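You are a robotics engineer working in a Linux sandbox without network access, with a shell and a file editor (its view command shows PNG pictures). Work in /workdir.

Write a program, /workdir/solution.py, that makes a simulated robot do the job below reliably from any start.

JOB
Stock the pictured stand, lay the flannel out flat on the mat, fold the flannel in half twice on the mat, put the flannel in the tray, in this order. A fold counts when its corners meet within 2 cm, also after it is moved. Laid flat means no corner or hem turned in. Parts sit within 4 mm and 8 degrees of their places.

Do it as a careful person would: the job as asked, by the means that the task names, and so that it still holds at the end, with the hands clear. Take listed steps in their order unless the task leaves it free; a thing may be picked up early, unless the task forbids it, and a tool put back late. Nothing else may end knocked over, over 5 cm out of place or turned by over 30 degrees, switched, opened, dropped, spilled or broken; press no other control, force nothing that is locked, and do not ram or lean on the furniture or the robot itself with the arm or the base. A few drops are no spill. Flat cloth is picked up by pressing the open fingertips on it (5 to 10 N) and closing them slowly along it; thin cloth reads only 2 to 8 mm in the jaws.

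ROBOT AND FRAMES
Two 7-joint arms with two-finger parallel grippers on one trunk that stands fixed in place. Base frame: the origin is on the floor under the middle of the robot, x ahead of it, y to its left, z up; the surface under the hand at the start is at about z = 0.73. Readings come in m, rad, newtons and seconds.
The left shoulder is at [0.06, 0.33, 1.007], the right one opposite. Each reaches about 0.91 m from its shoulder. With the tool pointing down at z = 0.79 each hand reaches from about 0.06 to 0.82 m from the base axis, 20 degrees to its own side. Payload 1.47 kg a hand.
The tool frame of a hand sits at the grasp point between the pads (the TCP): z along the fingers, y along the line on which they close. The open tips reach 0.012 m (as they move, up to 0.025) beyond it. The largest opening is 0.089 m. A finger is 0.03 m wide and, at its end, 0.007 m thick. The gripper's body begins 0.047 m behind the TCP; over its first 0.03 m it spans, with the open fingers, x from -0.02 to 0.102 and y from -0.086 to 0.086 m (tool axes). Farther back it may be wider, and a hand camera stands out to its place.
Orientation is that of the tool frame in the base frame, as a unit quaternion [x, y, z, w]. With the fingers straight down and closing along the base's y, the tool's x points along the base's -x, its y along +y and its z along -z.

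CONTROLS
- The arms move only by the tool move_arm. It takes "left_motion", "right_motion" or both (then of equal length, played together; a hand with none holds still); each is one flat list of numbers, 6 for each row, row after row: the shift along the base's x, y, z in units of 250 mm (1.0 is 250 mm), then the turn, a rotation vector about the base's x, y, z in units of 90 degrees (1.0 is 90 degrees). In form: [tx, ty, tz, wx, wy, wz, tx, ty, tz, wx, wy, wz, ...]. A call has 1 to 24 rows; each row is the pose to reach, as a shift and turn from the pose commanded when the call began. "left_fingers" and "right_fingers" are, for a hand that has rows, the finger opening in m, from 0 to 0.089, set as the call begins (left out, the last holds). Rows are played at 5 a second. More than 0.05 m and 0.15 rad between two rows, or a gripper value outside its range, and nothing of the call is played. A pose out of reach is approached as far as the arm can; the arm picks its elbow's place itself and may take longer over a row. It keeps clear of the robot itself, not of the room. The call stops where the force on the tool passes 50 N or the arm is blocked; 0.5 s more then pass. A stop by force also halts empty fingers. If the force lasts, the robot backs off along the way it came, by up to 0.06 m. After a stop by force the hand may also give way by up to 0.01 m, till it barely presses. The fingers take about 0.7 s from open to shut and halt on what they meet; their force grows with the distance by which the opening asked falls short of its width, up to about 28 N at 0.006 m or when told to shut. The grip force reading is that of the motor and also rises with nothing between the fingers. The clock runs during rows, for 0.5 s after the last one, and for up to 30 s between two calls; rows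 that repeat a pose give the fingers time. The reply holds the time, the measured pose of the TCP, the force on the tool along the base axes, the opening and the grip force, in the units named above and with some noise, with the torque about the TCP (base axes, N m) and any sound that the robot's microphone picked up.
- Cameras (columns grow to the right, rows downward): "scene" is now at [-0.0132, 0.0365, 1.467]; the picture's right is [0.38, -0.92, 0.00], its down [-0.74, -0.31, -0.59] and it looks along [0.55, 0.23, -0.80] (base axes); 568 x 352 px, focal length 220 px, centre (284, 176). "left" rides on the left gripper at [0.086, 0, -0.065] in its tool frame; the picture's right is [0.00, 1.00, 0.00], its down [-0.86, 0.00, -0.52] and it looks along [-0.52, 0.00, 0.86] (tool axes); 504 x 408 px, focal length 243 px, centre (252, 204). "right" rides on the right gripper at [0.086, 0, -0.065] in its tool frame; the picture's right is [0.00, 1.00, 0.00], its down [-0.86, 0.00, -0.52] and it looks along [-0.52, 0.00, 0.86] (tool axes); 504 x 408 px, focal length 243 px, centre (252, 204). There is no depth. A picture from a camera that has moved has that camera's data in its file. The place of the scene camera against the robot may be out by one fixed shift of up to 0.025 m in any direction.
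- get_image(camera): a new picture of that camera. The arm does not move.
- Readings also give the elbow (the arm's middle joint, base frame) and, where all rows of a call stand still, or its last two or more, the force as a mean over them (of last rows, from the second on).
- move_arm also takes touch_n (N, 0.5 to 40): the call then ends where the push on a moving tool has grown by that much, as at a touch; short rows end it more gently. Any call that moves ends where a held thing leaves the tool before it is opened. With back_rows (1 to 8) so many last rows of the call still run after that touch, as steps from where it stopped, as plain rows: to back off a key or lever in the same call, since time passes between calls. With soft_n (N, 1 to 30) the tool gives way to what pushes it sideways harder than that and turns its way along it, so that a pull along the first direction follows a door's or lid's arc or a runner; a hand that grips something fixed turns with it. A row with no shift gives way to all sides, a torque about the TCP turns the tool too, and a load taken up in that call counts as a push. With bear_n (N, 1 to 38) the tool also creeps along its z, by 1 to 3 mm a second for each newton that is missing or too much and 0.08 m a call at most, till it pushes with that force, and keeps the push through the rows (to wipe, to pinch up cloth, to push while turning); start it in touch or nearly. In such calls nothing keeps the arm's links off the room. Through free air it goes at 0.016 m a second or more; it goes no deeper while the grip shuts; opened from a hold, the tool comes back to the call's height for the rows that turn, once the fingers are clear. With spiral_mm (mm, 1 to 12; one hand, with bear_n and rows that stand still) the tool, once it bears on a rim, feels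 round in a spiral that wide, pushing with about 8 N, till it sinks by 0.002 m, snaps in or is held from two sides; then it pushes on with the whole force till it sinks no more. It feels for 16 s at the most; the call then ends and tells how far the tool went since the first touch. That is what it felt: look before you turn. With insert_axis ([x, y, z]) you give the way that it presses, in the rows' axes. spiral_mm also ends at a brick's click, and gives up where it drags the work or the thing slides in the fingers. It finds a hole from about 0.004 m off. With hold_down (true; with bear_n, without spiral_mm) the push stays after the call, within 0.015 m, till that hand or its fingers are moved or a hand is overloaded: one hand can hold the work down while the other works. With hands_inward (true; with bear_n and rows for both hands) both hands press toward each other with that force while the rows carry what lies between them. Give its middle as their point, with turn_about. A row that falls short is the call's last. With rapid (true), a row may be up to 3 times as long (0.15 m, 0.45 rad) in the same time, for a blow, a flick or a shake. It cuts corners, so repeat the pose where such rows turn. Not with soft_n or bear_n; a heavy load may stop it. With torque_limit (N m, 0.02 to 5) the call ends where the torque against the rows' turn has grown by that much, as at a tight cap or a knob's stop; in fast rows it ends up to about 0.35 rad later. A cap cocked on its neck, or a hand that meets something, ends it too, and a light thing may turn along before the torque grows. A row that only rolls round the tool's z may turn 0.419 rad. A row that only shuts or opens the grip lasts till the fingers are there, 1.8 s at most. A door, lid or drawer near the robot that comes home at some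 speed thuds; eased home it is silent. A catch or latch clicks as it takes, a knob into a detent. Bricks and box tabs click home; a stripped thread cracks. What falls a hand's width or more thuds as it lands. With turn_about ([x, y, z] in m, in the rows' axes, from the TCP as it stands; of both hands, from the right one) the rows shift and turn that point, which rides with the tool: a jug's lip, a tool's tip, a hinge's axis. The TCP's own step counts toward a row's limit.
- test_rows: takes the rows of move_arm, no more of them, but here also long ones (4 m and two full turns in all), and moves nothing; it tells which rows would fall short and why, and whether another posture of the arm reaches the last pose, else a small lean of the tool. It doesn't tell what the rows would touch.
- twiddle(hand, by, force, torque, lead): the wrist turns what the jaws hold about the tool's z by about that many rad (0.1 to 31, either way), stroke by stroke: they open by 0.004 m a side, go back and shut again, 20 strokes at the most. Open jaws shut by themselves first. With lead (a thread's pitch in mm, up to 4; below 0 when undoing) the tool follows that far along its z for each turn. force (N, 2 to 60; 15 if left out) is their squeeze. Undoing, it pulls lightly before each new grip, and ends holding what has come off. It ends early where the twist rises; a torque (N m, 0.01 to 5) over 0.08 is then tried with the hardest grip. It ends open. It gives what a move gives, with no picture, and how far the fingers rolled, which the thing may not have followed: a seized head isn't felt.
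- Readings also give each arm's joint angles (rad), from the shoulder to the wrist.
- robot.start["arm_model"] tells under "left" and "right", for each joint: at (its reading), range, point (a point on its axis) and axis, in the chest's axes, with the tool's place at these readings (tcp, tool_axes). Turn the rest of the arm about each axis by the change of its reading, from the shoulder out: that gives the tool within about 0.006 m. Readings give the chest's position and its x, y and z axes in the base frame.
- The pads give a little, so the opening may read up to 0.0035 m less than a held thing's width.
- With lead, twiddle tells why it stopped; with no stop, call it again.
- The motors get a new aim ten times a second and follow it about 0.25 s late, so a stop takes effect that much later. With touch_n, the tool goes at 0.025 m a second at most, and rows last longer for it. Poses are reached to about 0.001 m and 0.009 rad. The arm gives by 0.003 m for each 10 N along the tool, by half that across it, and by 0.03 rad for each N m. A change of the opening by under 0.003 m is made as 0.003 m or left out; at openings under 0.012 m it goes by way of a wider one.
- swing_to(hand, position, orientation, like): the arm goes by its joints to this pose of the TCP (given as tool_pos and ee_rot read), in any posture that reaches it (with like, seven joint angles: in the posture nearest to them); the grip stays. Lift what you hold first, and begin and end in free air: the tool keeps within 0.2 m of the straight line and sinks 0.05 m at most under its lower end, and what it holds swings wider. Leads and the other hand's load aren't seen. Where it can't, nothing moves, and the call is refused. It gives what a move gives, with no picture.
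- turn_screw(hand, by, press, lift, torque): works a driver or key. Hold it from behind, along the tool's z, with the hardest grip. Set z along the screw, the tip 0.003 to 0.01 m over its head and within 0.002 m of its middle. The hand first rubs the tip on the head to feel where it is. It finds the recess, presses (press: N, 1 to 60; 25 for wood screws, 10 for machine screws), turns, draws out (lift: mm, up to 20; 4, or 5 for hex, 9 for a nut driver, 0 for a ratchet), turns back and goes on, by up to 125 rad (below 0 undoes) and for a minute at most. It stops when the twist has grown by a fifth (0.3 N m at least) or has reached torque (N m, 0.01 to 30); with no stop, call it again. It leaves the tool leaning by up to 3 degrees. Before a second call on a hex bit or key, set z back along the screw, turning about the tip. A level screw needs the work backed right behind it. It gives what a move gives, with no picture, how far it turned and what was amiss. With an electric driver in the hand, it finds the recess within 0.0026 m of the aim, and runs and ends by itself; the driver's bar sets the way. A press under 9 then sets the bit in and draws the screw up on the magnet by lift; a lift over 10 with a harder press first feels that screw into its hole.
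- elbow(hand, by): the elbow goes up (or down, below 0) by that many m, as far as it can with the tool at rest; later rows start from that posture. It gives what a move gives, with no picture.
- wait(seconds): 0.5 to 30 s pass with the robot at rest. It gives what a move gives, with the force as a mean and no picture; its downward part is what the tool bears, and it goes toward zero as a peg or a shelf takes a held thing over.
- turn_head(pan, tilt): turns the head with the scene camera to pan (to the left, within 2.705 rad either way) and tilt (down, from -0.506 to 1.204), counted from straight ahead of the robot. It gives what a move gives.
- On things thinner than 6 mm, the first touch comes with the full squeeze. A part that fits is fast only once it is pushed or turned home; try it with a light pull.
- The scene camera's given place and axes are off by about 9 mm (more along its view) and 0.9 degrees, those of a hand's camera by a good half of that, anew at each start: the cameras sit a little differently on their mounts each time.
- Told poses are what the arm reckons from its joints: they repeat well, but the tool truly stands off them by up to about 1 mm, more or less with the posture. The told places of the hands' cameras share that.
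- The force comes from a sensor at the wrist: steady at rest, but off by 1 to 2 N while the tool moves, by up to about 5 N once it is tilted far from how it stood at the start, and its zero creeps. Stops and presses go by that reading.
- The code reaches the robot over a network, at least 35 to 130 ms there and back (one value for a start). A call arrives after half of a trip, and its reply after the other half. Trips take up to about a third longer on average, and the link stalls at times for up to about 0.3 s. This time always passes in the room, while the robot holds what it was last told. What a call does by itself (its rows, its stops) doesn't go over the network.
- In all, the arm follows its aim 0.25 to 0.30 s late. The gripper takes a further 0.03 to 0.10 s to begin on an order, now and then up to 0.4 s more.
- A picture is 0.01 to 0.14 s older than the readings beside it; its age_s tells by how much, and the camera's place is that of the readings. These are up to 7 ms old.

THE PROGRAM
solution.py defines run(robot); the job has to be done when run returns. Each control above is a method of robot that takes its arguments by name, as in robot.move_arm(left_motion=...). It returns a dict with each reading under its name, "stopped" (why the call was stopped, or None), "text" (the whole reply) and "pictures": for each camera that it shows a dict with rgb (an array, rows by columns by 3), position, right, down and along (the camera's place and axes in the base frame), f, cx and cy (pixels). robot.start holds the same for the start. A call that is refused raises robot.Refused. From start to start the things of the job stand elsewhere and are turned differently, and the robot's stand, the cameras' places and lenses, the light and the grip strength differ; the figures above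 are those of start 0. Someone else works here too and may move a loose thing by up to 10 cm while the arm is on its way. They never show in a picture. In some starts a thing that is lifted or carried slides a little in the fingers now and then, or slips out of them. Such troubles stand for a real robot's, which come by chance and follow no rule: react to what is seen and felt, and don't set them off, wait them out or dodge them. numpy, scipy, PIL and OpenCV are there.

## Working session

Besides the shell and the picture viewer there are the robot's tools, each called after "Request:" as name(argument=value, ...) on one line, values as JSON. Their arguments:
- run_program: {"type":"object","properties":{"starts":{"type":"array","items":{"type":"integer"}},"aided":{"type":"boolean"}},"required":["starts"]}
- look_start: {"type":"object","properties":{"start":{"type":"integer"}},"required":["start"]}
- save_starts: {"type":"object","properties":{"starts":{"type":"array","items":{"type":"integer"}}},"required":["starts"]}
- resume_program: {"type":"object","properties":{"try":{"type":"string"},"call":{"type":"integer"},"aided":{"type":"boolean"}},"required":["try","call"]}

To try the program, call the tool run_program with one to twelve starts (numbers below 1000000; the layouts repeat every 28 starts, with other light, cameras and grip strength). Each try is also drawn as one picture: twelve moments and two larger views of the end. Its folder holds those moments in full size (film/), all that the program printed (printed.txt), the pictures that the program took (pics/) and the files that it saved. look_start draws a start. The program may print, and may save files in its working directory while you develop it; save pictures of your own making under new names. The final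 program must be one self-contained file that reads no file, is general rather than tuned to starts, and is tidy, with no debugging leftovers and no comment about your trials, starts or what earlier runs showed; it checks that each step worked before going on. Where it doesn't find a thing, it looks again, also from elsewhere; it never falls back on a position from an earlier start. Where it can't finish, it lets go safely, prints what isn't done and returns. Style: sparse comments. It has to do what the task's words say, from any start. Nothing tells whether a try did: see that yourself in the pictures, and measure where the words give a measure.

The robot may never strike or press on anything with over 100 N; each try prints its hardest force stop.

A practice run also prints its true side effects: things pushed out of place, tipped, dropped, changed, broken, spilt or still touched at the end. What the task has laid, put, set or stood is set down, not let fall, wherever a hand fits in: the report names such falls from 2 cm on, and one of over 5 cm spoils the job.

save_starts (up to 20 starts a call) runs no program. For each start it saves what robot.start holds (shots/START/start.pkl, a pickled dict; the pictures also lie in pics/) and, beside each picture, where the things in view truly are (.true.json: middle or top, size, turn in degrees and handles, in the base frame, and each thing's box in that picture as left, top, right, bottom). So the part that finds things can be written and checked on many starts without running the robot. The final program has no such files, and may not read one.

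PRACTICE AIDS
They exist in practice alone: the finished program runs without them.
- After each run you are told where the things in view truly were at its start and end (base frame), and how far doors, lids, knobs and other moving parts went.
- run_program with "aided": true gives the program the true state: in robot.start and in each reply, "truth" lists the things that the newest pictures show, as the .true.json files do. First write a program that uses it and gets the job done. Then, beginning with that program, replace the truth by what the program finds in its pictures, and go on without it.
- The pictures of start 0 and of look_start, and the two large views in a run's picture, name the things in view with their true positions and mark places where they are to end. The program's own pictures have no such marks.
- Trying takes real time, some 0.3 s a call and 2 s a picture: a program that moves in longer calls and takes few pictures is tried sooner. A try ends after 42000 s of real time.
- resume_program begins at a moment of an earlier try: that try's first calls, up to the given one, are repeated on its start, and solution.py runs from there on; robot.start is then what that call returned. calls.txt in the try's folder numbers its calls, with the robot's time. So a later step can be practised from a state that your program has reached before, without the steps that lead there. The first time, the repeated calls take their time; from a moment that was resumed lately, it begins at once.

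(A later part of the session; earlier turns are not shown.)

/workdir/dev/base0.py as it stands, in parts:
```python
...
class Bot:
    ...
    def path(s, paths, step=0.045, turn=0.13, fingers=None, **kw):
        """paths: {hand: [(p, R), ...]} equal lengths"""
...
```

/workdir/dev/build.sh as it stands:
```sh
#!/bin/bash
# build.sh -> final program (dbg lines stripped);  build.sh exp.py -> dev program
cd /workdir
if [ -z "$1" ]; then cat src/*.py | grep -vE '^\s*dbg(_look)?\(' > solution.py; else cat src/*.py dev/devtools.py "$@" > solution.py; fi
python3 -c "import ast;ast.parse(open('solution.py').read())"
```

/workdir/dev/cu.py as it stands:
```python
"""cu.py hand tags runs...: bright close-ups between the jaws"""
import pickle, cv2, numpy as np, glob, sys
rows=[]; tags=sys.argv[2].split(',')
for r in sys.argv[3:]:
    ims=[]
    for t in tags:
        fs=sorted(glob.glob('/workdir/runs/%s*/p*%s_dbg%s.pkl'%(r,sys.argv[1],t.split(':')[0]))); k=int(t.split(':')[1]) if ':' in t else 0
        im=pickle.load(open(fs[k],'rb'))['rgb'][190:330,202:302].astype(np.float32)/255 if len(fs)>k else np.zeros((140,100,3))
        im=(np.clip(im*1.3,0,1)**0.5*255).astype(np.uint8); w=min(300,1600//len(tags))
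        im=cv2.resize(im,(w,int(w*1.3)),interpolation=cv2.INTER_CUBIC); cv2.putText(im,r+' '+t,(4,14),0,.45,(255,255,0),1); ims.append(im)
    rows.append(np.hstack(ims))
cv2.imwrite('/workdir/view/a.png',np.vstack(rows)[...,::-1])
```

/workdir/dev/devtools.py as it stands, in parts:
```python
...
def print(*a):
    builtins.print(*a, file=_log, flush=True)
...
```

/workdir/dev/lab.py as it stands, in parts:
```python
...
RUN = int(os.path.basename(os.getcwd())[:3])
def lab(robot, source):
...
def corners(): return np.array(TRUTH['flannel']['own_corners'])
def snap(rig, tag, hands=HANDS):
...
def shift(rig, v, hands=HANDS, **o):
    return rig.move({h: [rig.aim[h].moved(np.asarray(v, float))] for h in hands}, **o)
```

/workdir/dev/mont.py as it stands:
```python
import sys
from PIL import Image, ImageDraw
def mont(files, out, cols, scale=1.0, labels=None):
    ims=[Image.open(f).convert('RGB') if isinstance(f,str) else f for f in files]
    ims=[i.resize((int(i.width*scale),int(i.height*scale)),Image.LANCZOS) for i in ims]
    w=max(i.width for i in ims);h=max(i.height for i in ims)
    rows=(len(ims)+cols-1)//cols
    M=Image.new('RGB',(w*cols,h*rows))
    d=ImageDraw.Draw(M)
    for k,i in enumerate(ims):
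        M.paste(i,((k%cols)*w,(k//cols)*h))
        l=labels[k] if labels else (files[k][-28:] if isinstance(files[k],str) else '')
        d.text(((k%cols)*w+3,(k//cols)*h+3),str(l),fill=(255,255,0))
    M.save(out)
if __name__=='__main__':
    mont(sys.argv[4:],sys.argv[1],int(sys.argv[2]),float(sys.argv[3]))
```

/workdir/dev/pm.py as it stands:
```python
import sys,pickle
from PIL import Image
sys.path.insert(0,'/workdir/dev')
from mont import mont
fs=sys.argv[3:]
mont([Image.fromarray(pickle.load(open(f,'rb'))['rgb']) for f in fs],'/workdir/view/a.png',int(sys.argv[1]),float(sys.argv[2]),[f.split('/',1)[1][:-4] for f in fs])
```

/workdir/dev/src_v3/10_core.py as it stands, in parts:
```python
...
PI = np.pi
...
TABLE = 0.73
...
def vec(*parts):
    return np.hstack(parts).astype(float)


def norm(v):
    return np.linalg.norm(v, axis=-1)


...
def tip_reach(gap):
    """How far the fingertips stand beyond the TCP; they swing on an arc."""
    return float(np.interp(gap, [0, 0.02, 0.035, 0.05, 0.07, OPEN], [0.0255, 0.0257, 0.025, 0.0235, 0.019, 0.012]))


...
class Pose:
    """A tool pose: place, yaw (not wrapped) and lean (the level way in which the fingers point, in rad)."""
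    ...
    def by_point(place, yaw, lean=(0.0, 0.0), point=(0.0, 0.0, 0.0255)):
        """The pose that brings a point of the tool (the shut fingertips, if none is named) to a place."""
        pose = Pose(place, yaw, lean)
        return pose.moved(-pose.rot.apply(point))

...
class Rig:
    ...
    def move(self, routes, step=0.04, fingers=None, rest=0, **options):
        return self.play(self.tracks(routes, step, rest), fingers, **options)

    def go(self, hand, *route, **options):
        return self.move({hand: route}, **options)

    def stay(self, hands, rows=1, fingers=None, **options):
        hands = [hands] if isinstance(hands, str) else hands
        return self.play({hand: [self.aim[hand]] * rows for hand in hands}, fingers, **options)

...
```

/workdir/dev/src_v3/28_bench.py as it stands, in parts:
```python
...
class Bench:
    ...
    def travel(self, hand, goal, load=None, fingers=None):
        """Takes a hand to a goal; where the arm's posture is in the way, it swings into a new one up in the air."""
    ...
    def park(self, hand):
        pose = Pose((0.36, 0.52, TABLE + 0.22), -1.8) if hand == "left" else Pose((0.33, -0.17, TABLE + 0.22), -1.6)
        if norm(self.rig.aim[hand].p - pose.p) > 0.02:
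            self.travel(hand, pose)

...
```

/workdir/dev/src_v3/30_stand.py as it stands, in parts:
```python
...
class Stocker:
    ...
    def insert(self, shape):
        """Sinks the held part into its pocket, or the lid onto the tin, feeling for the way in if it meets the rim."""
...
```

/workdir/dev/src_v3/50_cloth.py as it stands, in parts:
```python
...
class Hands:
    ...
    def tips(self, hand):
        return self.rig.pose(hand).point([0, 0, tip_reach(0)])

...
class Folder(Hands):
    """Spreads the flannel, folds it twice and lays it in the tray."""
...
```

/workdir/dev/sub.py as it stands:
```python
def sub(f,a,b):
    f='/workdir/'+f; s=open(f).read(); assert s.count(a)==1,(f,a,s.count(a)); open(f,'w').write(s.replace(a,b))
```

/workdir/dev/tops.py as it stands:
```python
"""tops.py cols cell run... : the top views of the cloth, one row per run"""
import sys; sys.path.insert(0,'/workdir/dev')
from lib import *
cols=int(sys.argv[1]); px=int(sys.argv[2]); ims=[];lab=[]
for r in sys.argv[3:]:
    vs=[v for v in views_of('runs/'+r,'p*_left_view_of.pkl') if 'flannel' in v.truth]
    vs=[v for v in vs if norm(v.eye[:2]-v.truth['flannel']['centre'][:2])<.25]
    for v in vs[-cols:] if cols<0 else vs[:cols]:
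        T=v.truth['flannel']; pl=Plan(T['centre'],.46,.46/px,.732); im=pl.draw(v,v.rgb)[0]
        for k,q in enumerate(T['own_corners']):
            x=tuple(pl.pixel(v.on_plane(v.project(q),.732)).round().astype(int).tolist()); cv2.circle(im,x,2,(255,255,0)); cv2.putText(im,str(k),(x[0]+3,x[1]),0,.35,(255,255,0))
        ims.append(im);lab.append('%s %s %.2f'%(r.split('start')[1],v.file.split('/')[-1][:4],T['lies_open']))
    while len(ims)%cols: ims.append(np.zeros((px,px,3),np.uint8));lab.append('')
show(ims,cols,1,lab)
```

```bash
cd /workdir; cat runs/036*/log.txt | cut -c1-200; python3 dev/pm.py 4 0.75 runs/036*/p*right_dbg*.pkl
```

```text
wall 0.6 {'left': array([ 0.0007,  0.0063, -0.0017,  0.0035,  0.0019, -0.0011]), 'right': array([-0.0024, -0.0012,  0.0015, -0.0044,  0.0077, -0.0088])}
a0      t284 r [436.6  92.3  26.1] F0.3 Mx0.05 g69.9 top 0.744 PAIRS 7 27 own 607,148,1 272,152,4 266,150,1 587,166,1
a1      t293 r [436.5  92.5  26.1] F0.2 Mx0.08 g69.9 top 0.751 PAIRS 8 25 own 604,165,1 275,166,4 268,165,1 583,179,1
0.004
a2      t294 r [436.5  92.5  26.1] F0.2 Mx0.09 g69.9 top 0.766 PAIRS 8 25 own 604,166,1 276,168,4 269,167,1 583,180,1
a3      t296 r [436.5  92.5  26.1] F0.2 Mx0.08 g69.9 top 0.782 PAIRS 8 26 own 602,170,1 279,173,4 272,172,1 580,183,1
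a4      t298 r [436.5  92.5  26.1] F0.2 Mx0.08 g69.9 top 0.797 PAIRS 9 25 own 597,174,1 285,178,4 277,177,1 576,188,1
a5      t299 r [436.5  92.5  26.1] F0.2 Mx0.04 g69.9 top 0.805 PAIRS 9 26 own 592,176,1 289,179,4 281,178,1 571,191,1
b0      t301 r [435.7 155.2  66.3] F0.2 Mx0.00 g69.9 top 0.805 PAIRS 9 26 own 592,176,1 289,179,4 281,178,1 571,191,1
b1      t303 r [436.2 155.9   3.9] F0.6 Mx0.01 g69.9 top 0.803 PAIRS 10 26 own 592,176,1 291,179,4 281,178,1 571,191,1
b2      t310 r [436.6 157.7   2.1] F6.5 Mx-0.04 g26.9 top 0.803 PAIRS 11 26 own 571,164,1 314,167,4 304,164,1 552,182,1
b3      t313 r [435.8 155.6   4.9] F0.1 Mx-0.02 g3.6 top 0.803 PAIRS 16 26 own 572,165,1 319,163,4 303,164,1 552,182,1
b4      t316 l [436.3 302.7 190.6] F0.1 Mx0.04 g4.0 | r [436.2 155.8 169.8] F0.3 Mx0.02 g3.6 top 0.937 ALL 78 own 466,158,36 394,154,66 419,158,37 417,176,49
```

View /workdir/view/a.png

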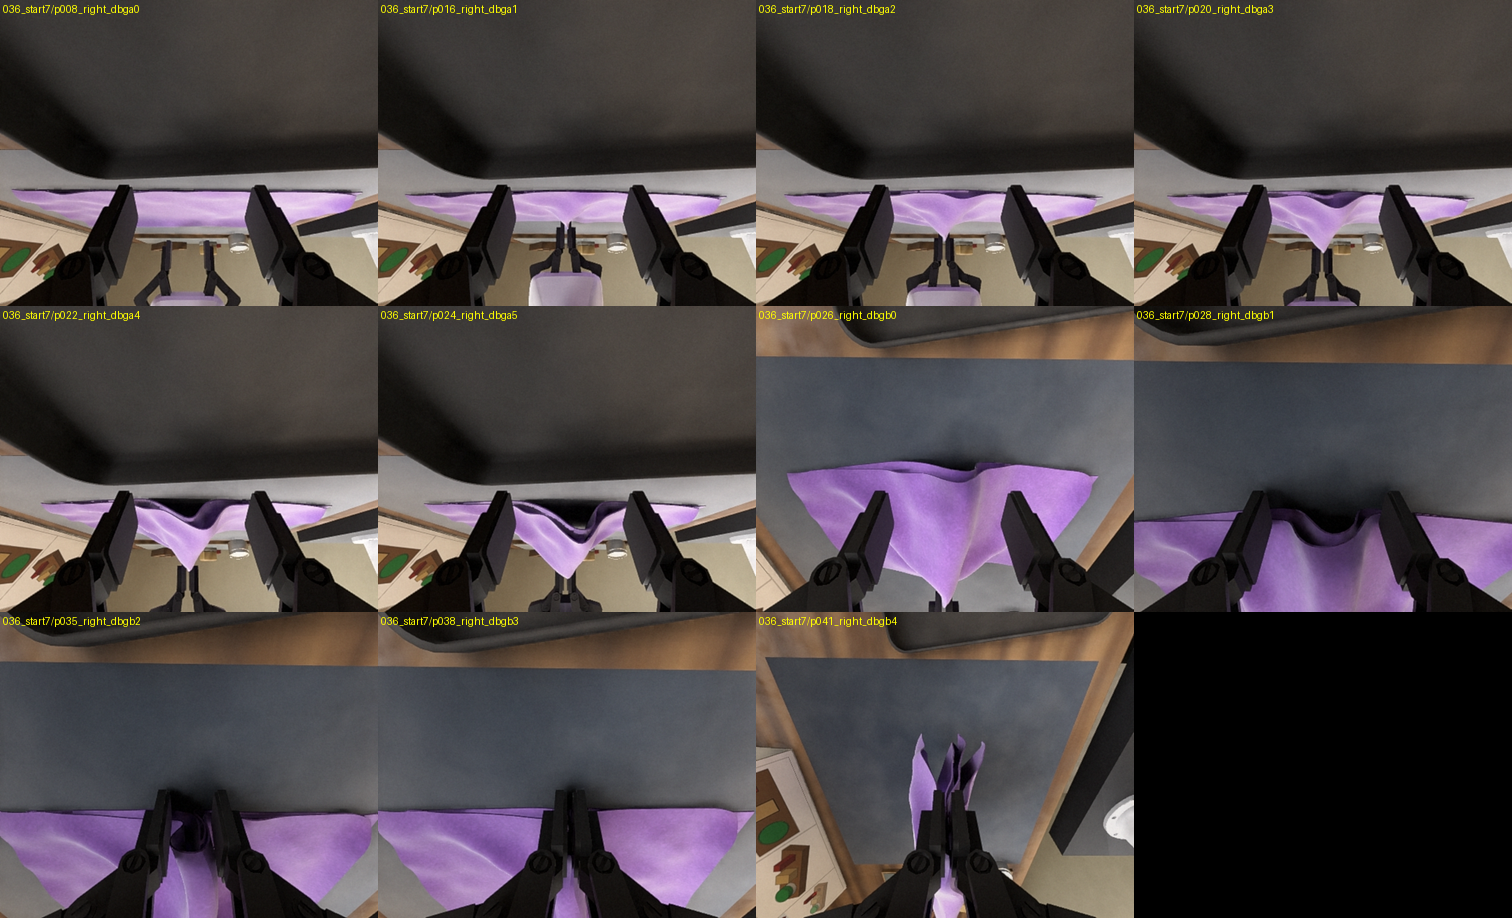

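```bash
cd /workdir
cat > dev/exp_l9.py <<'EOF'

def run(robot):
    rig, bench = lab(robot, '019_start7'); f = Folder(bench); f.place = vec(.436, .23)
    zl, pitch, g0, g1, force = {37: (.035, 0, .044, .02, 6), 38: (.05, 0, .036, .016, 6), 39: (.05, 0, .052, .026, 6), 40: (.05, -.3, .044, .028, 4)}[RUN]
    X = .4375; yaws = {'left': -PI / 2, 'right': -1.5 * PI}; ys = {'left': .303, 'right': .167}
    pose = lambda h, z, dy=0, lean=0: Pose.by_point((X, ys[h] + dy, TABLE + z), yaws[h], (0, lean))
    bench.park('left')
    bench.travel('right', pose('right', .06), fingers=g0)
    bench.travel('left', pose('left', .03), fingers=.052)
    rig.go('left', pose('left', .005 - .0255 + tip_reach(.052)), step=.012, rest=1)
    rig.stay('left', 7, bear_n=8)
    for opening in np.linspace(.052, .026, 4)[1:]: rig.stay('left', 1, fingers=opening, bear_n=8)
    shift(rig, [0, 0, .0075], ['left'], rest=1); rig.stay('left', 1, fingers=0)
    rig.go('left', pose('left', zl, 0, pitch), step=.008, rest=2); snap(rig, 'b0', ['right'])
    rig.go('right', pose('right', .006 - .0255 + tip_reach(g0)), step=.012, rest=1)
    rig.stay('right', 6, bear_n=force); snap(rig, 'b1', ['right'])
    for opening in np.linspace(g0, g1, round((g0 - g1) / .008) + 1)[1:]: rig.stay('right', 1, fingers=opening, bear_n=force)
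    snap(rig, 'b2', ['right'])
    shift(rig, [0, 0, .0025 + .00065 * force], ['right'], rest=1); rig.stay('right', 1, fingers=0); snap(rig, 'b3', ['right'])
    rig.move({'left': [pose('left', .19)], 'right': [pose('right', .19, -.005)]}, step=.02, rest=2); snap(rig, 'b4')
    print('hang', np.round(1000 * norm(corners() - f.tips('right'))))
EOF
dev/build.sh dev/lab.py dev/exp_l9.py
```

```text
(no output)
```

Request:
resume_program(try="023_start7", call=166, aided=true)

```text
start 7: the program ran to its end; ended at 306 s after 29 calls; force stops 0; side effects: purple cloth is still touched; picture: runs/037_start7/film.png
truly, at the start (base frame, m): polishing stand middle [0.51, 0.739, 0.751], turned 68.0 degrees; wax tin middle [0.3, 0.522, 0.753], turned -128.0 degrees; buffing block middle [0.368, 0.649, 0.759], turned 68.0 degrees; rouge bar middle [0.317, 0.787, 0.741], turned -180.0 degrees; wax tin lid middle [0.258, 0.658, 0.745], turned -88.0 degrees; flannel middle [0.499, 0.251, 0.748], its own corners [[0.364, 0.293, 0.731], [0.414, 0.239, 0.731], [0.568, 0.157, 0.731], [0.56, 0.377, 0.731]], 32% lying open; mat top [0.45, 0.295, 0.73], turned -90.0 degrees; cloth tray top [0.398, -0.06, 0.734], turned -72.0 degrees; polishing board middle [0.425, 0.64, 0.735], turned -90.0 degrees; tray middle [0.398, -0.06, 0.741], turned -72.0 degrees
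truly, at the end (base frame, m): polishing stand middle [0.51, 0.739, 0.751], turned 68.0 degrees; wax tin middle [0.3, 0.522, 0.753], turned -128.0 degrees; buffing block middle [0.368, 0.649, 0.759], turned 68.0 degrees; rouge bar middle [0.317, 0.787, 0.741], turned -180.0 degrees; wax tin lid middle [0.258, 0.658, 0.745], turned -88.0 degrees; flannel middle [0.438, 0.222, 0.85], its own corners [[0.46, 0.145, 0.775], [0.431, 0.139, 0.791], [0.447, 0.144, 0.768], [0.439, 0.157, 0.783]], 7% lying open; mat top [0.45, 0.295, 0.73], turned -90.0 degrees; cloth tray top [0.395, -0.06, 0.734], turned -82.0 degrees; tray middle [0.395, -0.06, 0.741], turned -82.0 degrees; leaflet middle [0.782, 0.401, 0.863], turned -94.0 degrees; polishing board middle [0.425, 0.64, 0.735], turned -90.0 degrees
```

Request:
resume_program(try="023_start7", call=166, aided=true)

```text
start 7: the program ran to its end; ended at 310 s after 28 calls; force stops 0; side effects: purple cloth is still touched; picture: runs/038_start7/film.png
truly, at the start (base frame, m): polishing stand middle [0.51, 0.739, 0.751], turned 68.0 degrees; wax tin middle [0.3, 0.522, 0.753], turned -128.0 degrees; buffing block middle [0.368, 0.649, 0.759], turned 68.0 degrees; rouge bar middle [0.317, 0.787, 0.741], turned -180.0 degrees; wax tin lid middle [0.258, 0.658, 0.745], turned -88.0 degrees; flannel middle [0.499, 0.251, 0.748], its own corners [[0.364, 0.293, 0.731], [0.414, 0.239, 0.731], [0.568, 0.157, 0.731], [0.56, 0.377, 0.731]], 32% lying open; mat top [0.45, 0.295, 0.73], turned -90.0 degrees; cloth tray top [0.398, -0.06, 0.734], turned -72.0 degrees; polishing board middle [0.425, 0.64, 0.735], turned -90.0 degrees; tray middle [0.398, -0.06, 0.741], turned -72.0 degrees
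truly, at the end (base frame, m): polishing stand middle [0.51, 0.739, 0.751], turned 68.0 degrees; wax tin middle [0.3, 0.522, 0.753], turned -128.0 degrees; buffing block middle [0.368, 0.649, 0.759], turned 68.0 degrees; rouge bar middle [0.317, 0.787, 0.741], turned -180.0 degrees; wax tin lid middle [0.258, 0.658, 0.745], turned -88.0 degrees; flannel middle [0.436, 0.223, 0.85], its own corners [[0.453, 0.144, 0.771], [0.435, 0.135, 0.8], [0.445, 0.145, 0.769], [0.437, 0.159, 0.783]], 8% lying open; mat top [0.45, 0.295, 0.73], turned -90.0 degrees; cloth tray top [0.395, -0.06, 0.734], turned -82.0 degrees; tray middle [0.395, -0.06, 0.741], turned -82.0 degrees; leaflet middle [0.782, 0.401, 0.863], turned -94.0 degrees; polishing board middle [0.425, 0.64, 0.735], turned -90.0 degrees
```

Request:
resume_program(try="023_start7", call=166, aided=true)

```text
start 7: the program ran to its end; ended at 308 s after 29 calls; force stops 0; side effects: purple cloth is still touched; picture: runs/039_start7/film.png
truly, at the start (base frame, m): polishing stand middle [0.51, 0.739, 0.751], turned 68.0 degrees; wax tin middle [0.3, 0.522, 0.753], turned -128.0 degrees; buffing block middle [0.368, 0.649, 0.759], turned 68.0 degrees; rouge bar middle [0.317, 0.787, 0.741], turned -180.0 degrees; wax tin lid middle [0.258, 0.658, 0.745], turned -88.0 degrees; flannel middle [0.499, 0.251, 0.748], its own corners [[0.364, 0.293, 0.731], [0.414, 0.239, 0.731], [0.568, 0.157, 0.731], [0.56, 0.377, 0.731]], 32% lying open; mat top [0.45, 0.295, 0.73], turned -90.0 degrees; cloth tray top [0.398, -0.06, 0.734], turned -72.0 degrees; polishing board middle [0.425, 0.64, 0.735], turned -90.0 degrees; tray middle [0.398, -0.06, 0.741], turned -72.0 degrees
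truly, at the end (base frame, m): polishing stand middle [0.51, 0.739, 0.751], turned 68.0 degrees; wax tin middle [0.3, 0.522, 0.753], turned -128.0 degrees; buffing block middle [0.368, 0.649, 0.759], turned 68.0 degrees; rouge bar middle [0.317, 0.787, 0.741], turned -180.0 degrees; wax tin lid middle [0.258, 0.658, 0.745], turned -88.0 degrees; flannel middle [0.438, 0.242, 0.842], its own corners [[0.449, 0.149, 0.778], [0.433, 0.147, 0.792], [0.407, 0.217, 0.731], [0.437, 0.223, 0.739]], 11% lying open; cloth tray top [0.395, -0.06, 0.734], turned -82.0 degrees; tray middle [0.395, -0.06, 0.741], turned -82.0 degrees; leaflet middle [0.782, 0.401, 0.863], turned -94.0 degrees; polishing board middle [0.425, 0.64, 0.735], turned -90.0 degrees
```

Request:
resume_program(try="023_start7", call=166, aided=true)

```text
start 7: the program ran to its end; ended at 307 s after 28 calls; force stops 0; side effects: purple cloth is still touched; picture: runs/040_start7/film.png
truly, at the start (base frame, m): polishing stand middle [0.51, 0.739, 0.751], turned 68.0 degrees; wax tin middle [0.3, 0.522, 0.753], turned -128.0 degrees; buffing block middle [0.368, 0.649, 0.759], turned 68.0 degrees; rouge bar middle [0.317, 0.787, 0.741], turned -180.0 degrees; wax tin lid middle [0.258, 0.658, 0.745], turned -88.0 degrees; flannel middle [0.499, 0.251, 0.748], its own corners [[0.364, 0.293, 0.731], [0.414, 0.239, 0.731], [0.568, 0.157, 0.731], [0.56, 0.377, 0.731]], 32% lying open; mat top [0.45, 0.295, 0.73], turned -90.0 degrees; cloth tray top [0.398, -0.06, 0.734], turned -72.0 degrees; polishing board middle [0.425, 0.64, 0.735], turned -90.0 degrees; tray middle [0.398, -0.06, 0.741], turned -72.0 degrees
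truly, at the end (base frame, m): polishing stand middle [0.51, 0.739, 0.751], turned 68.0 degrees; wax tin middle [0.3, 0.522, 0.753], turned -128.0 degrees; buffing block middle [0.368, 0.649, 0.759], turned 68.0 degrees; rouge bar middle [0.317, 0.787, 0.741], turned -180.0 degrees; wax tin lid middle [0.258, 0.658, 0.745], turned -88.0 degrees; flannel middle [0.439, 0.223, 0.861], its own corners [[0.475, 0.138, 0.801], [0.403, 0.151, 0.812], [0.424, 0.142, 0.785], [0.422, 0.156, 0.803]], 9% lying open; mat top [0.45, 0.295, 0.73], turned -90.0 degrees; cloth tray top [0.395, -0.06, 0.734], turned -82.0 degrees; tray middle [0.395, -0.06, 0.741], turned -82.0 degrees; leaflet middle [0.782, 0.401, 0.863], turned -94.0 degrees; polishing board middle [0.425, 0.64, 0.735], turned -90.0 degrees
```

```bash
cd /workdir; for r in 037 038 039 040; do tail -n +2 runs/$r*/log.txt | cut -c1-200; done; sed -i 's/\[190:330,202:302\]/[170:330,190:314]/; s/np.zeros((140,100,3))/np.zeros((160,124,3))/; s/w=min(300/w=min(240/' dev/cu.py; python3 dev/cu.py right b0,b1,b2,b3,b4 037 038 039 040
```

```text
b0      t294 r [436.8 166.9  61.3] F0.3 Mx-0.01 g44.1 top 0.78 PAIRS 9 25 own 603,169,1 279,174,4 271,173,1 582,182,1
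b1      t298 r [438.4 168.    2.1] F4.5 Mx0.01 g44.3 top 0.78 PAIRS 9 25 own 603,169,1 280,175,4 272,173,1 582,183,1
b2      t301 r [438.  168.9   2.6] F5.6 Mx-0.03 g18.1 top 0.78 PAIRS 10 24 own 595,166,1 292,169,4 282,168,1 577,182,1
b3      t303 r [437.6 167.2   5.7] F0.8 Mx-0.02 g4.4 top 0.78 PAIRS 14 23 own 589,161,1 303,164,4 289,163,1 572,177,1
b4      t306 l [437.5 302.2 189.7] F0.0 Mx0.04 g3.6 | r [437.5 162.2 190.1] F-0.0 Mx0.00 g4.4 top 0.941 ALL 34 own 461,145,45 432,139,61 447,144,38 439,157,54
hang [148. 131. 153. 136.]
b0      t294 r [437.2 166.9  60.5] F0.1 Mx-0.01 g35.9 top 0.795 PAIRS 9 26 own 599,172,1 284,179,4 276,178,1 577,186,1
b1      t298 r [438.6 168.3   2.3] F4.3 Mx0.00 g35.9 top 0.794 PAIRS 10 26 own 597,172,1 287,179,4 277,178,1 576,187,1
b2      t300 r [439.9 168.6   2.2] F6.0 Mx0.04 g15.5 top 0.794 PAIRS 10 25 own 590,170,1 298,173,4 288,172,1 570,185,1
b3      t307 r [437.4 167.5   3.9] F0.6 Mx-0.01 g4.8 top 0.794 PAIRS 15 23 own 587,169,1 302,169,4 288,172,1 570,185,1
b4      t310 l [437.6 302.8 190.6] F0.3 Mx-0.00 g3.6 | r [438.  162.4 190.2] F0.0 Mx0.02 g4.8 top 0.937 ALL 35 own 452,144,41 435,135,70 444,145,39 437,159,53
hang [151. 123. 152. 137.]
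b0      t295 r [436.8 166.7  62.6] F0.1 Mx0.04 g52.1 top 0.796 PAIRS 8 25 own 599,173,1 284,181,4 277,180,1 578,187,1
b1      t299 r [438.7 168.1   2.1] F4.2 Mx-0.01 g52.5 top 0.795 PAIRS 9 25 own 598,174,1 285,181,4 277,180,1 577,188,1
b2      t302 r [439.1 169.3   2.2] F6.8 Mx-0.05 g25.2 top 0.795 PAIRS 10 24 own 586,172,1 301,175,4 292,173,1 567,187,1
b3      t305 r [437.7 167.5   4.5] F0.7 Mx0.03 g11.5 top 0.795 PAIRS 10 23 own 580,167,1 301,174,4 291,173,1 564,184,1
b4      t308 l [437.2 303.  190. ] F0.2 Mx0.04 g3.6 | r [437.9 161.8 190.4] F0.4 Mx0.00 g11.5 top 0.945 PAIRS 21 31 own 449,149,48 433,147,62 407,217,1 437,222,9
hang [144. 129. 200. 191.]
b0      t294 r [437.  166.9  61.3] F0.2 Mx0.01 g44.1 top 0.803 PAIRS 9 25 own 592,173,1 291,178,4 283,177,1 572,188,1
b1      t298 r [437.9 167.9   2.5] F2.2 Mx0.01 g44.1 top 0.801 PAIRS 10 25 own 592,174,1 294,178,4 284,177,1 571,188,1
b2      t301 r [438.8 167.9   2.3] F4.5 Mx-0.01 g27.3 top 0.801 PAIRS 12 26 own 586,171,1 304,172,4 293,170,1 566,187,1
b3      t304 r [438.  168.2   7.3] F2.2 Mx-0.01 g4.8 top 0.801 PAIRS 19 23 own 572,166,1 324,162,4 305,162,1 556,183,1
b4      t307 l [438.1 303.2 190.4] F0.3 Mx0.03 g4.0 | r [437.2 162.3 191. ] F0.1 Mx0.05 g4.4 top 0.958 ALL 78 own 475,138,71 399,153,82 423,142,55 421,156,73
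hang [128. 116. 138. 119.]
```

View /workdir/view/a.png

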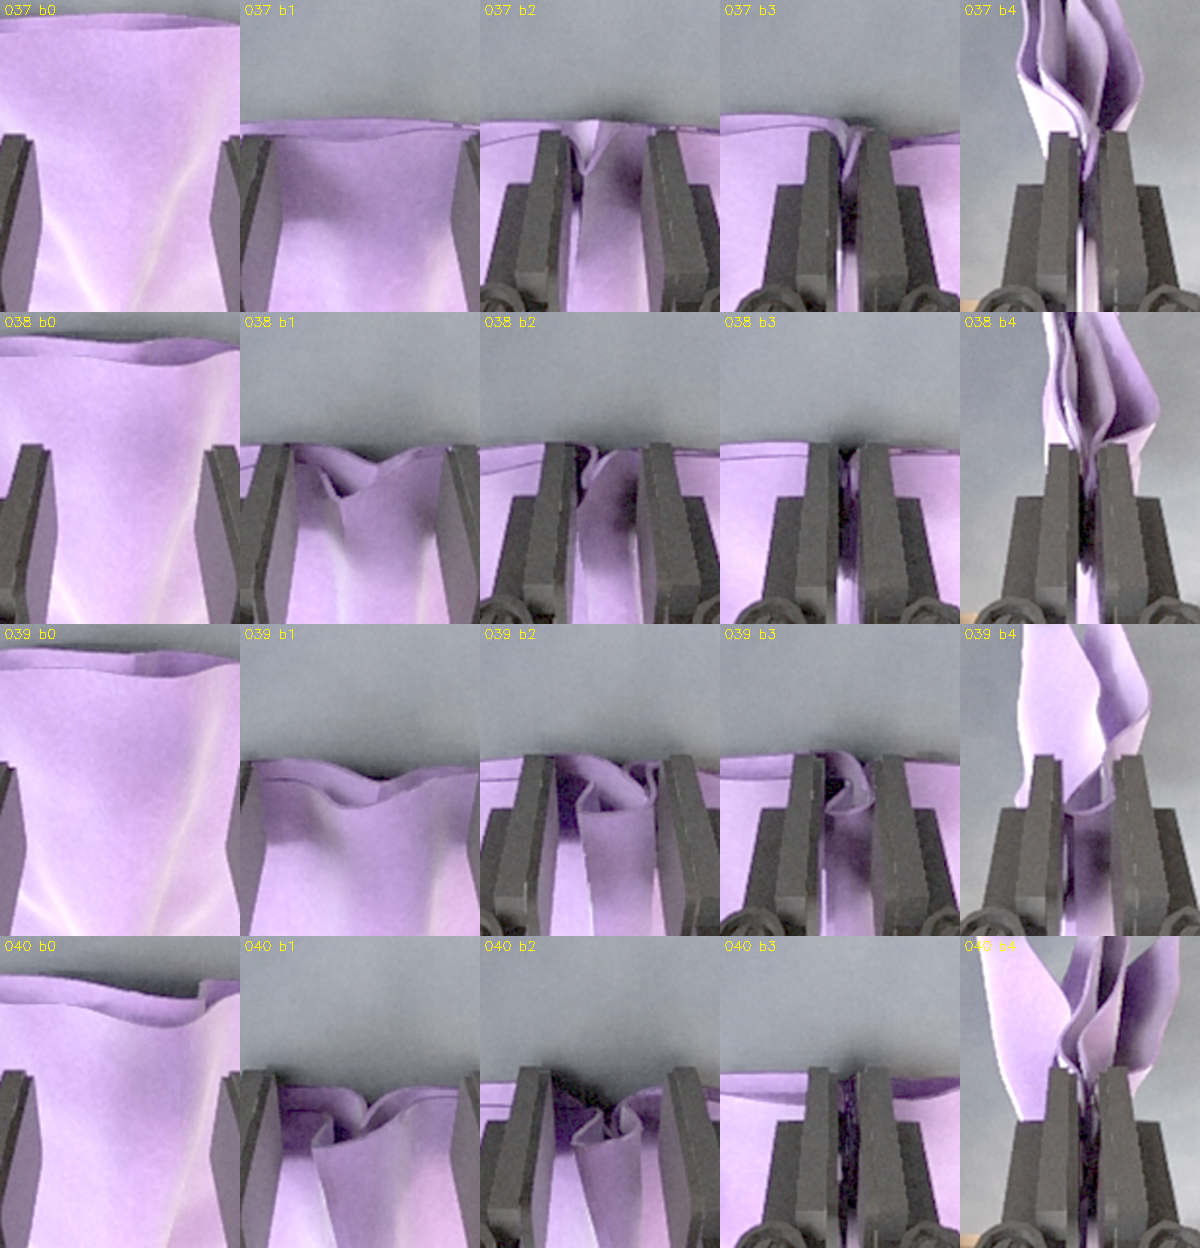

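```bash
cd /workdir
python3 - <<'EOF'
import sys; sys.path.insert(0,'dev')
from sub import sub
F='dev/exp_l9.py'
sub(F,"{37: (.035, 0, .044, .02, 6),","{41: (.035, 0, .04, .028, 6), 42: (.05, 0, .032, .026, 6), 43: (.042, 0, .036, .026, 6), 44: (.028, 0, .044, .028, 6), 37: (.035, 0, .044, .02, 6),")
sub(F,".0025 + .00065 * force",".005 + .00065 * force")
sub(F,"X = .4375","X = .4355")
sub(F,"'right': .167","'right': .163")
EOF
dev/build.sh dev/lab.py dev/exp_l9.py
```

```text
(no output)
```

Request:
resume_program(try="023_start7", call=166, aided=true)

```text
start 7: the program ran to its end; ended at 307 s after 28 calls; force stops 0; side effects: purple cloth is still touched; picture: runs/041_start7/film.png
truly, at the start (base frame, m): polishing stand middle [0.51, 0.739, 0.751], turned 68.0 degrees; wax tin middle [0.3, 0.522, 0.753], turned -128.0 degrees; buffing block middle [0.368, 0.649, 0.759], turned 68.0 degrees; rouge bar middle [0.317, 0.787, 0.741], turned -180.0 degrees; wax tin lid middle [0.258, 0.658, 0.745], turned -88.0 degrees; flannel middle [0.499, 0.251, 0.748], its own corners [[0.364, 0.293, 0.731], [0.414, 0.239, 0.731], [0.568, 0.157, 0.731], [0.56, 0.377, 0.731]], 32% lying open; mat top [0.45, 0.295, 0.73], turned -90.0 degrees; cloth tray top [0.398, -0.06, 0.734], turned -72.0 degrees; polishing board middle [0.425, 0.64, 0.735], turned -90.0 degrees; tray middle [0.398, -0.06, 0.741], turned -72.0 degrees
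truly, at the end (base frame, m): polishing stand middle [0.51, 0.739, 0.751], turned 68.0 degrees; wax tin middle [0.3, 0.522, 0.753], turned -128.0 degrees; buffing block middle [0.368, 0.649, 0.759], turned 68.0 degrees; rouge bar middle [0.317, 0.787, 0.741], turned -180.0 degrees; wax tin lid middle [0.258, 0.658, 0.745], turned -88.0 degrees; flannel middle [0.434, 0.224, 0.848], its own corners [[0.457, 0.148, 0.773], [0.419, 0.146, 0.777], [0.443, 0.147, 0.768], [0.433, 0.159, 0.782]], 6% lying open; mat top [0.45, 0.295, 0.73], turned -90.0 degrees; cloth tray top [0.395, -0.06, 0.734], turned -82.0 degrees; tray middle [0.395, -0.06, 0.741], turned -82.0 degrees; leaflet middle [0.782, 0.401, 0.863], turned -94.0 degrees; polishing board middle [0.425, 0.64, 0.735], turned -90.0 degrees
```

Request:
resume_program(try="023_start7", call=166, aided=true)

```text
start 7: the program ran to its end; ended at 310 s after 27 calls; force stops 0; side effects: purple cloth is still touched; picture: runs/042_start7/film.png
truly, at the start (base frame, m): polishing stand middle [0.51, 0.739, 0.751], turned 68.0 degrees; wax tin middle [0.3, 0.522, 0.753], turned -128.0 degrees; buffing block middle [0.368, 0.649, 0.759], turned 68.0 degrees; rouge bar middle [0.317, 0.787, 0.741], turned -180.0 degrees; wax tin lid middle [0.258, 0.658, 0.745], turned -88.0 degrees; flannel middle [0.499, 0.251, 0.748], its own corners [[0.364, 0.293, 0.731], [0.414, 0.239, 0.731], [0.568, 0.157, 0.731], [0.56, 0.377, 0.731]], 32% lying open; mat top [0.45, 0.295, 0.73], turned -90.0 degrees; cloth tray top [0.398, -0.06, 0.734], turned -72.0 degrees; polishing board middle [0.425, 0.64, 0.735], turned -90.0 degrees; tray middle [0.398, -0.06, 0.741], turned -72.0 degrees
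truly, at the end (base frame, m): polishing stand middle [0.51, 0.739, 0.751], turned 68.0 degrees; wax tin middle [0.3, 0.522, 0.753], turned -128.0 degrees; buffing block middle [0.368, 0.649, 0.759], turned 68.0 degrees; rouge bar middle [0.317, 0.787, 0.741], turned -180.0 degrees; wax tin lid middle [0.258, 0.658, 0.745], turned -88.0 degrees; flannel middle [0.437, 0.226, 0.851], its own corners [[0.45, 0.144, 0.777], [0.416, 0.148, 0.79], [0.428, 0.146, 0.77], [0.427, 0.16, 0.785]], 7% lying open; mat top [0.45, 0.295, 0.73], turned -90.0 degrees; cloth tray top [0.395, -0.06, 0.734], turned -82.0 degrees; tray middle [0.395, -0.06, 0.741], turned -82.0 degrees; leaflet middle [0.782, 0.401, 0.863], turned -94.0 degrees; polishing board middle [0.425, 0.64, 0.735], turned -90.0 degrees
```

Request:
resume_program(try="023_start7", call=166, aided=true)

```text
start 7: the program ran to its end; ended at 305 s after 27 calls; force stops 0; side effects: purple cloth is still touched; picture: runs/043_start7/film.png
truly, at the start (base frame, m): polishing stand middle [0.51, 0.739, 0.751], turned 68.0 degrees; wax tin middle [0.3, 0.522, 0.753], turned -128.0 degrees; buffing block middle [0.368, 0.649, 0.759], turned 68.0 degrees; rouge bar middle [0.317, 0.787, 0.741], turned -180.0 degrees; wax tin lid middle [0.258, 0.658, 0.745], turned -88.0 degrees; flannel middle [0.499, 0.251, 0.748], its own corners [[0.364, 0.293, 0.731], [0.414, 0.239, 0.731], [0.568, 0.157, 0.731], [0.56, 0.377, 0.731]], 32% lying open; mat top [0.45, 0.295, 0.73], turned -90.0 degrees; cloth tray top [0.398, -0.06, 0.734], turned -72.0 degrees; polishing board middle [0.425, 0.64, 0.735], turned -90.0 degrees; tray middle [0.398, -0.06, 0.741], turned -72.0 degrees
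truly, at the end (base frame, m): polishing stand middle [0.51, 0.739, 0.751], turned 68.0 degrees; wax tin middle [0.3, 0.522, 0.753], turned -128.0 degrees; buffing block middle [0.368, 0.649, 0.759], turned 68.0 degrees; rouge bar middle [0.317, 0.787, 0.741], turned -180.0 degrees; wax tin lid middle [0.258, 0.658, 0.745], turned -88.0 degrees; flannel middle [0.436, 0.224, 0.85], its own corners [[0.461, 0.143, 0.779], [0.428, 0.143, 0.789], [0.444, 0.147, 0.766], [0.436, 0.159, 0.782]], 7% lying open; mat top [0.45, 0.295, 0.73], turned -90.0 degrees; cloth tray top [0.395, -0.06, 0.734], turned -82.0 degrees; tray middle [0.395, -0.06, 0.741], turned -82.0 degrees; leaflet middle [0.782, 0.401, 0.863], turned -94.0 degrees; polishing board middle [0.425, 0.64, 0.735], turned -90.0 degrees
```

Request:
resume_program(try="023_start7", call=166, aided=true)

```text
start 7: the program ran to its end; ended at 310 s after 28 calls; force stops 0; side effects: purple cloth is still touched; picture: runs/044_start7/film.png
truly, at the start (base frame, m): polishing stand middle [0.51, 0.739, 0.751], turned 68.0 degrees; wax tin middle [0.3, 0.522, 0.753], turned -128.0 degrees; buffing block middle [0.368, 0.649, 0.759], turned 68.0 degrees; rouge bar middle [0.317, 0.787, 0.741], turned -180.0 degrees; wax tin lid middle [0.258, 0.658, 0.745], turned -88.0 degrees; flannel middle [0.499, 0.251, 0.748], its own corners [[0.364, 0.293, 0.731], [0.414, 0.239, 0.731], [0.568, 0.157, 0.731], [0.56, 0.377, 0.731]], 32% lying open; mat top [0.45, 0.295, 0.73], turned -90.0 degrees; cloth tray top [0.398, -0.06, 0.734], turned -72.0 degrees; polishing board middle [0.425, 0.64, 0.735], turned -90.0 degrees; tray middle [0.398, -0.06, 0.741], turned -72.0 degrees
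truly, at the end (base frame, m): polishing stand middle [0.51, 0.739, 0.751], turned 68.0 degrees; wax tin middle [0.3, 0.522, 0.753], turned -128.0 degrees; buffing block middle [0.368, 0.649, 0.759], turned 68.0 degrees; rouge bar middle [0.317, 0.787, 0.741], turned -180.0 degrees; wax tin lid middle [0.258, 0.658, 0.745], turned -88.0 degrees; flannel middle [0.435, 0.224, 0.847], its own corners [[0.448, 0.146, 0.769], [0.424, 0.147, 0.774], [0.435, 0.147, 0.764], [0.43, 0.159, 0.779]], 6% lying open; mat top [0.45, 0.295, 0.73], turned -90.0 degrees; cloth tray top [0.395, -0.06, 0.734], turned -82.0 degrees; tray middle [0.395, -0.06, 0.741], turned -82.0 degrees; leaflet middle [0.782, 0.401, 0.863], turned -94.0 degrees; polishing board middle [0.425, 0.64, 0.735], turned -90.0 degrees
```

```bash
cd /workdir; for r in 041 042 043 044; do tail -n +2 runs/$r*/log.txt | cut -c1-200; done; python3 dev/cu.py right b0,b1,b2,b3,b4 041 042 043 044
```

```text
b0      t295 r [435.3 162.8  60.9] F0.2 Mx0.02 g39.9 top 0.78 PAIRS 8 25 own 602,169,1 278,174,4 271,173,1 581,183,1
b1      t299 r [436.4 164.2   2.3] F4.3 Mx-0.06 g39.9 top 0.78 PAIRS 9 25 own 601,169,1 279,174,4 271,173,1 580,183,1
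b2      t301 r [436.7 164.9   2.5] F7.3 Mx-0.10 g26.5 top 0.78 PAIRS 9 23 own 598,168,1 285,170,4 277,169,1 580,183,1
b3      t304 r [435.4 163.    7. ] F1.4 Mx-0.05 g4.0 top 0.78 PAIRS 9 23 own 586,161,1 291,166,4 283,164,1 571,179,1
b4      t307 l [435.1 302.7 190.1] F0.3 Mx0.04 g3.6 | r [435.  158.3 190. ] F0.1 Mx-0.03 g4.0 top 0.939 ALL 37 own 456,148,43 419,146,47 443,147,38 433,159,53
hang [149. 144. 153. 137.]
b0      t295 r [435.3 163.5  60.7] F0.1 Mx-0.02 g31.9 top 0.796 PAIRS 8 25 own 597,175,1 283,180,4 276,179,1 576,188,1
b1      t299 r [436.7 163.7   2.1] F4.2 Mx-0.04 g31.9 top 0.795 PAIRS 9 26 own 597,175,1 285,179,4 277,179,1 575,189,1
b2      t300 r [436.9 164.1   2.1] F5.3 Mx-0.01 g24.4 top 0.795 PAIRS 10 26 own 594,174,1 290,178,4 281,177,1 573,189,1
b3      t307 r [436.  162.6   7.5] F2.5 Mx-0.03 g6.3 top 0.795 PAIRS 10 24 own 589,172,1 296,175,4 286,174,1 570,187,1
b4      t310 l [435.1 302.7 190.4] F0.2 Mx0.03 g4.0 | r [435.8 157.7 190.6] F0.2 Mx-0.01 g4.4 top 0.942 ALL 37 own 450,144,47 416,148,60 429,146,40 428,160,55
hang [145. 132. 151. 136.]
b0      t294 r [435.  163.1  61.1] F0.3 Mx0.01 g35.9 top 0.786 PAIRS 8 26 own 601,172,1 281,175,4 274,174,1 579,185,1
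b1      t298 r [436.8 163.9   2.1] F4.5 Mx-0.01 g35.9 top 0.785 PAIRS 9 25 own 600,172,1 282,175,4 274,174,1 579,186,1
b2      t299 r [437.1 164.1   2.5] F5.9 Mx-0.04 g24.8 top 0.785 PAIRS 10 25 own 597,171,1 288,172,4 279,171,1 577,186,1
b3      t302 r [436.3 163.3   7.7] F1.6 Mx-0.04 g4.8 top 0.786 PAIRS 13 23 own 588,166,1 299,167,4 286,167,1 571,182,1
b4      t305 l [435.8 302.9 190. ] F0.2 Mx0.04 g4.0 | r [435.6 158.2 190.6] F-0.0 Mx0.01 g4.0 top 0.942 ALL 34 own 462,144,49 429,143,59 446,147,37 438,159,52
hang [145. 133. 154. 139.]
b0      t294 r [435.2 162.9  61.1] F0.2 Mx0.03 g44.1 top 0.773 PAIRS 8 25 own 603,167,1 276,171,4 269,169,1 582,181,1
b1      t298 r [436.7 164.3   2.2] F4.1 Mx-0.05 g44.3 top 0.773 PAIRS 9 25 own 603,167,1 277,171,4 269,170,1 582,181,1
b2      t300 r [436.4 165.1   2.5] F7.1 Mx-0.08 g25.6 top 0.772 PAIRS 10 23 own 597,164,1 286,166,4 277,165,1 580,180,1
b3      t307 r [435.9 163.1   6.7] F1.4 Mx-0.03 g5.3 top 0.773 PAIRS 9 23 own 587,157,1 291,161,4 283,159,1 572,174,1
b4      t310 l [434.7 303.2 190.4] F0.2 Mx0.02 g4.0 | r [435.3 158.  190.6] F0.1 Mx-0.01 g4.8 top 0.937 ALL 25 own 449,146,39 425,147,44 437,147,34 431,159,49
hang [153. 147. 157. 142.]
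```

View /workdir/view/a.png

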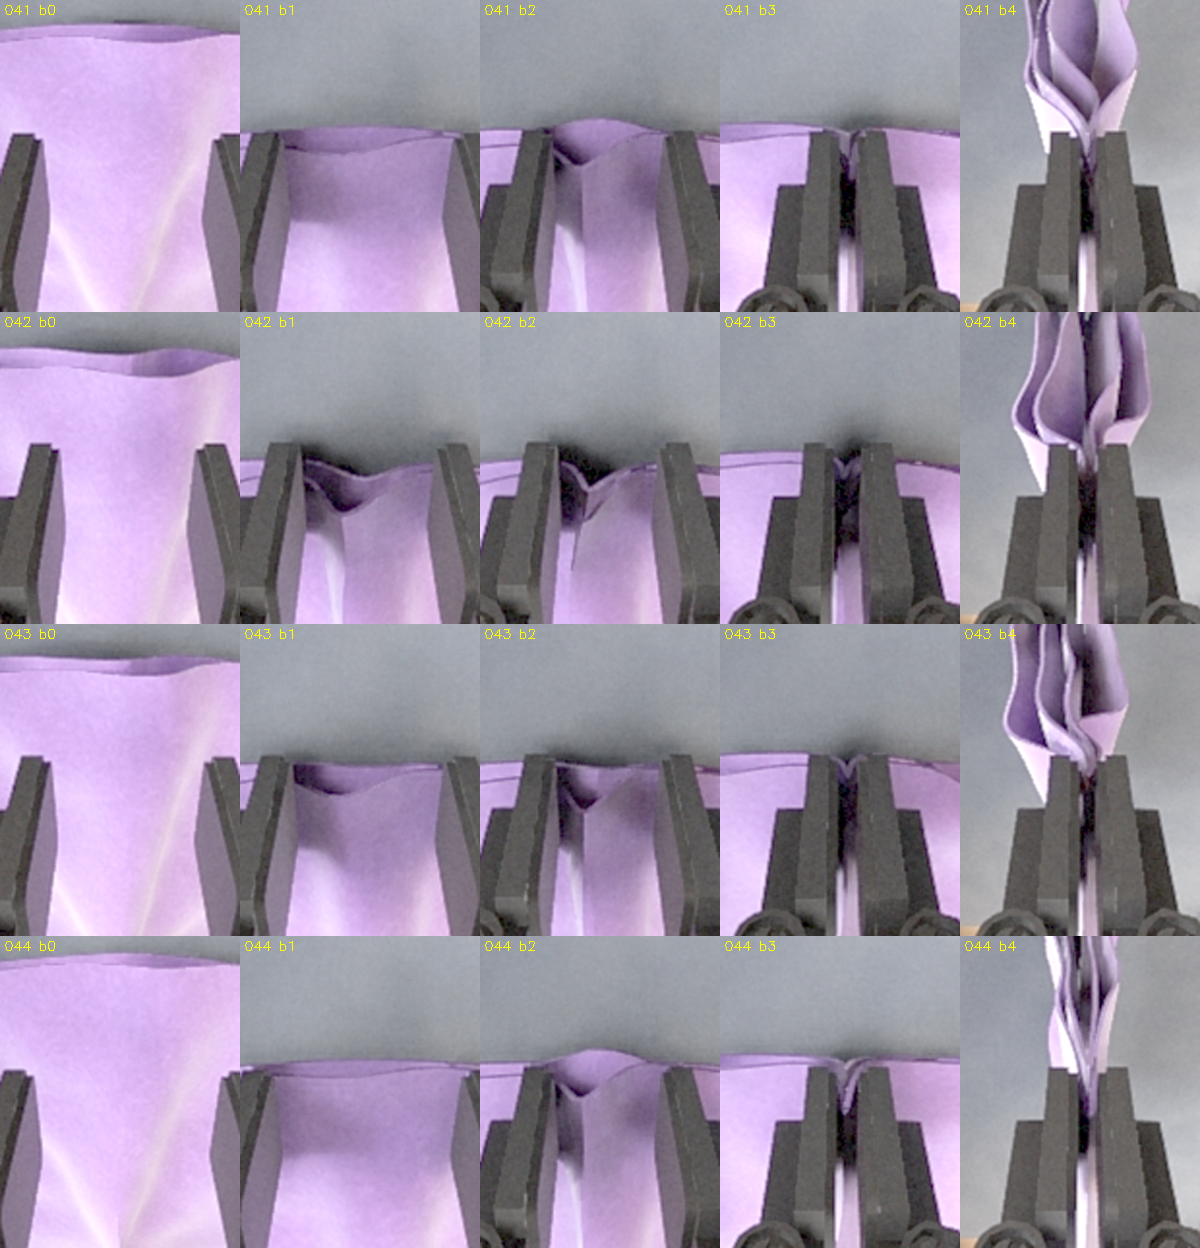

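```bash
cd /workdir; python3 dev/tops.py 7 228 035_start60 035_start65 035_start66 035_start67
```

```text
(no output)
```

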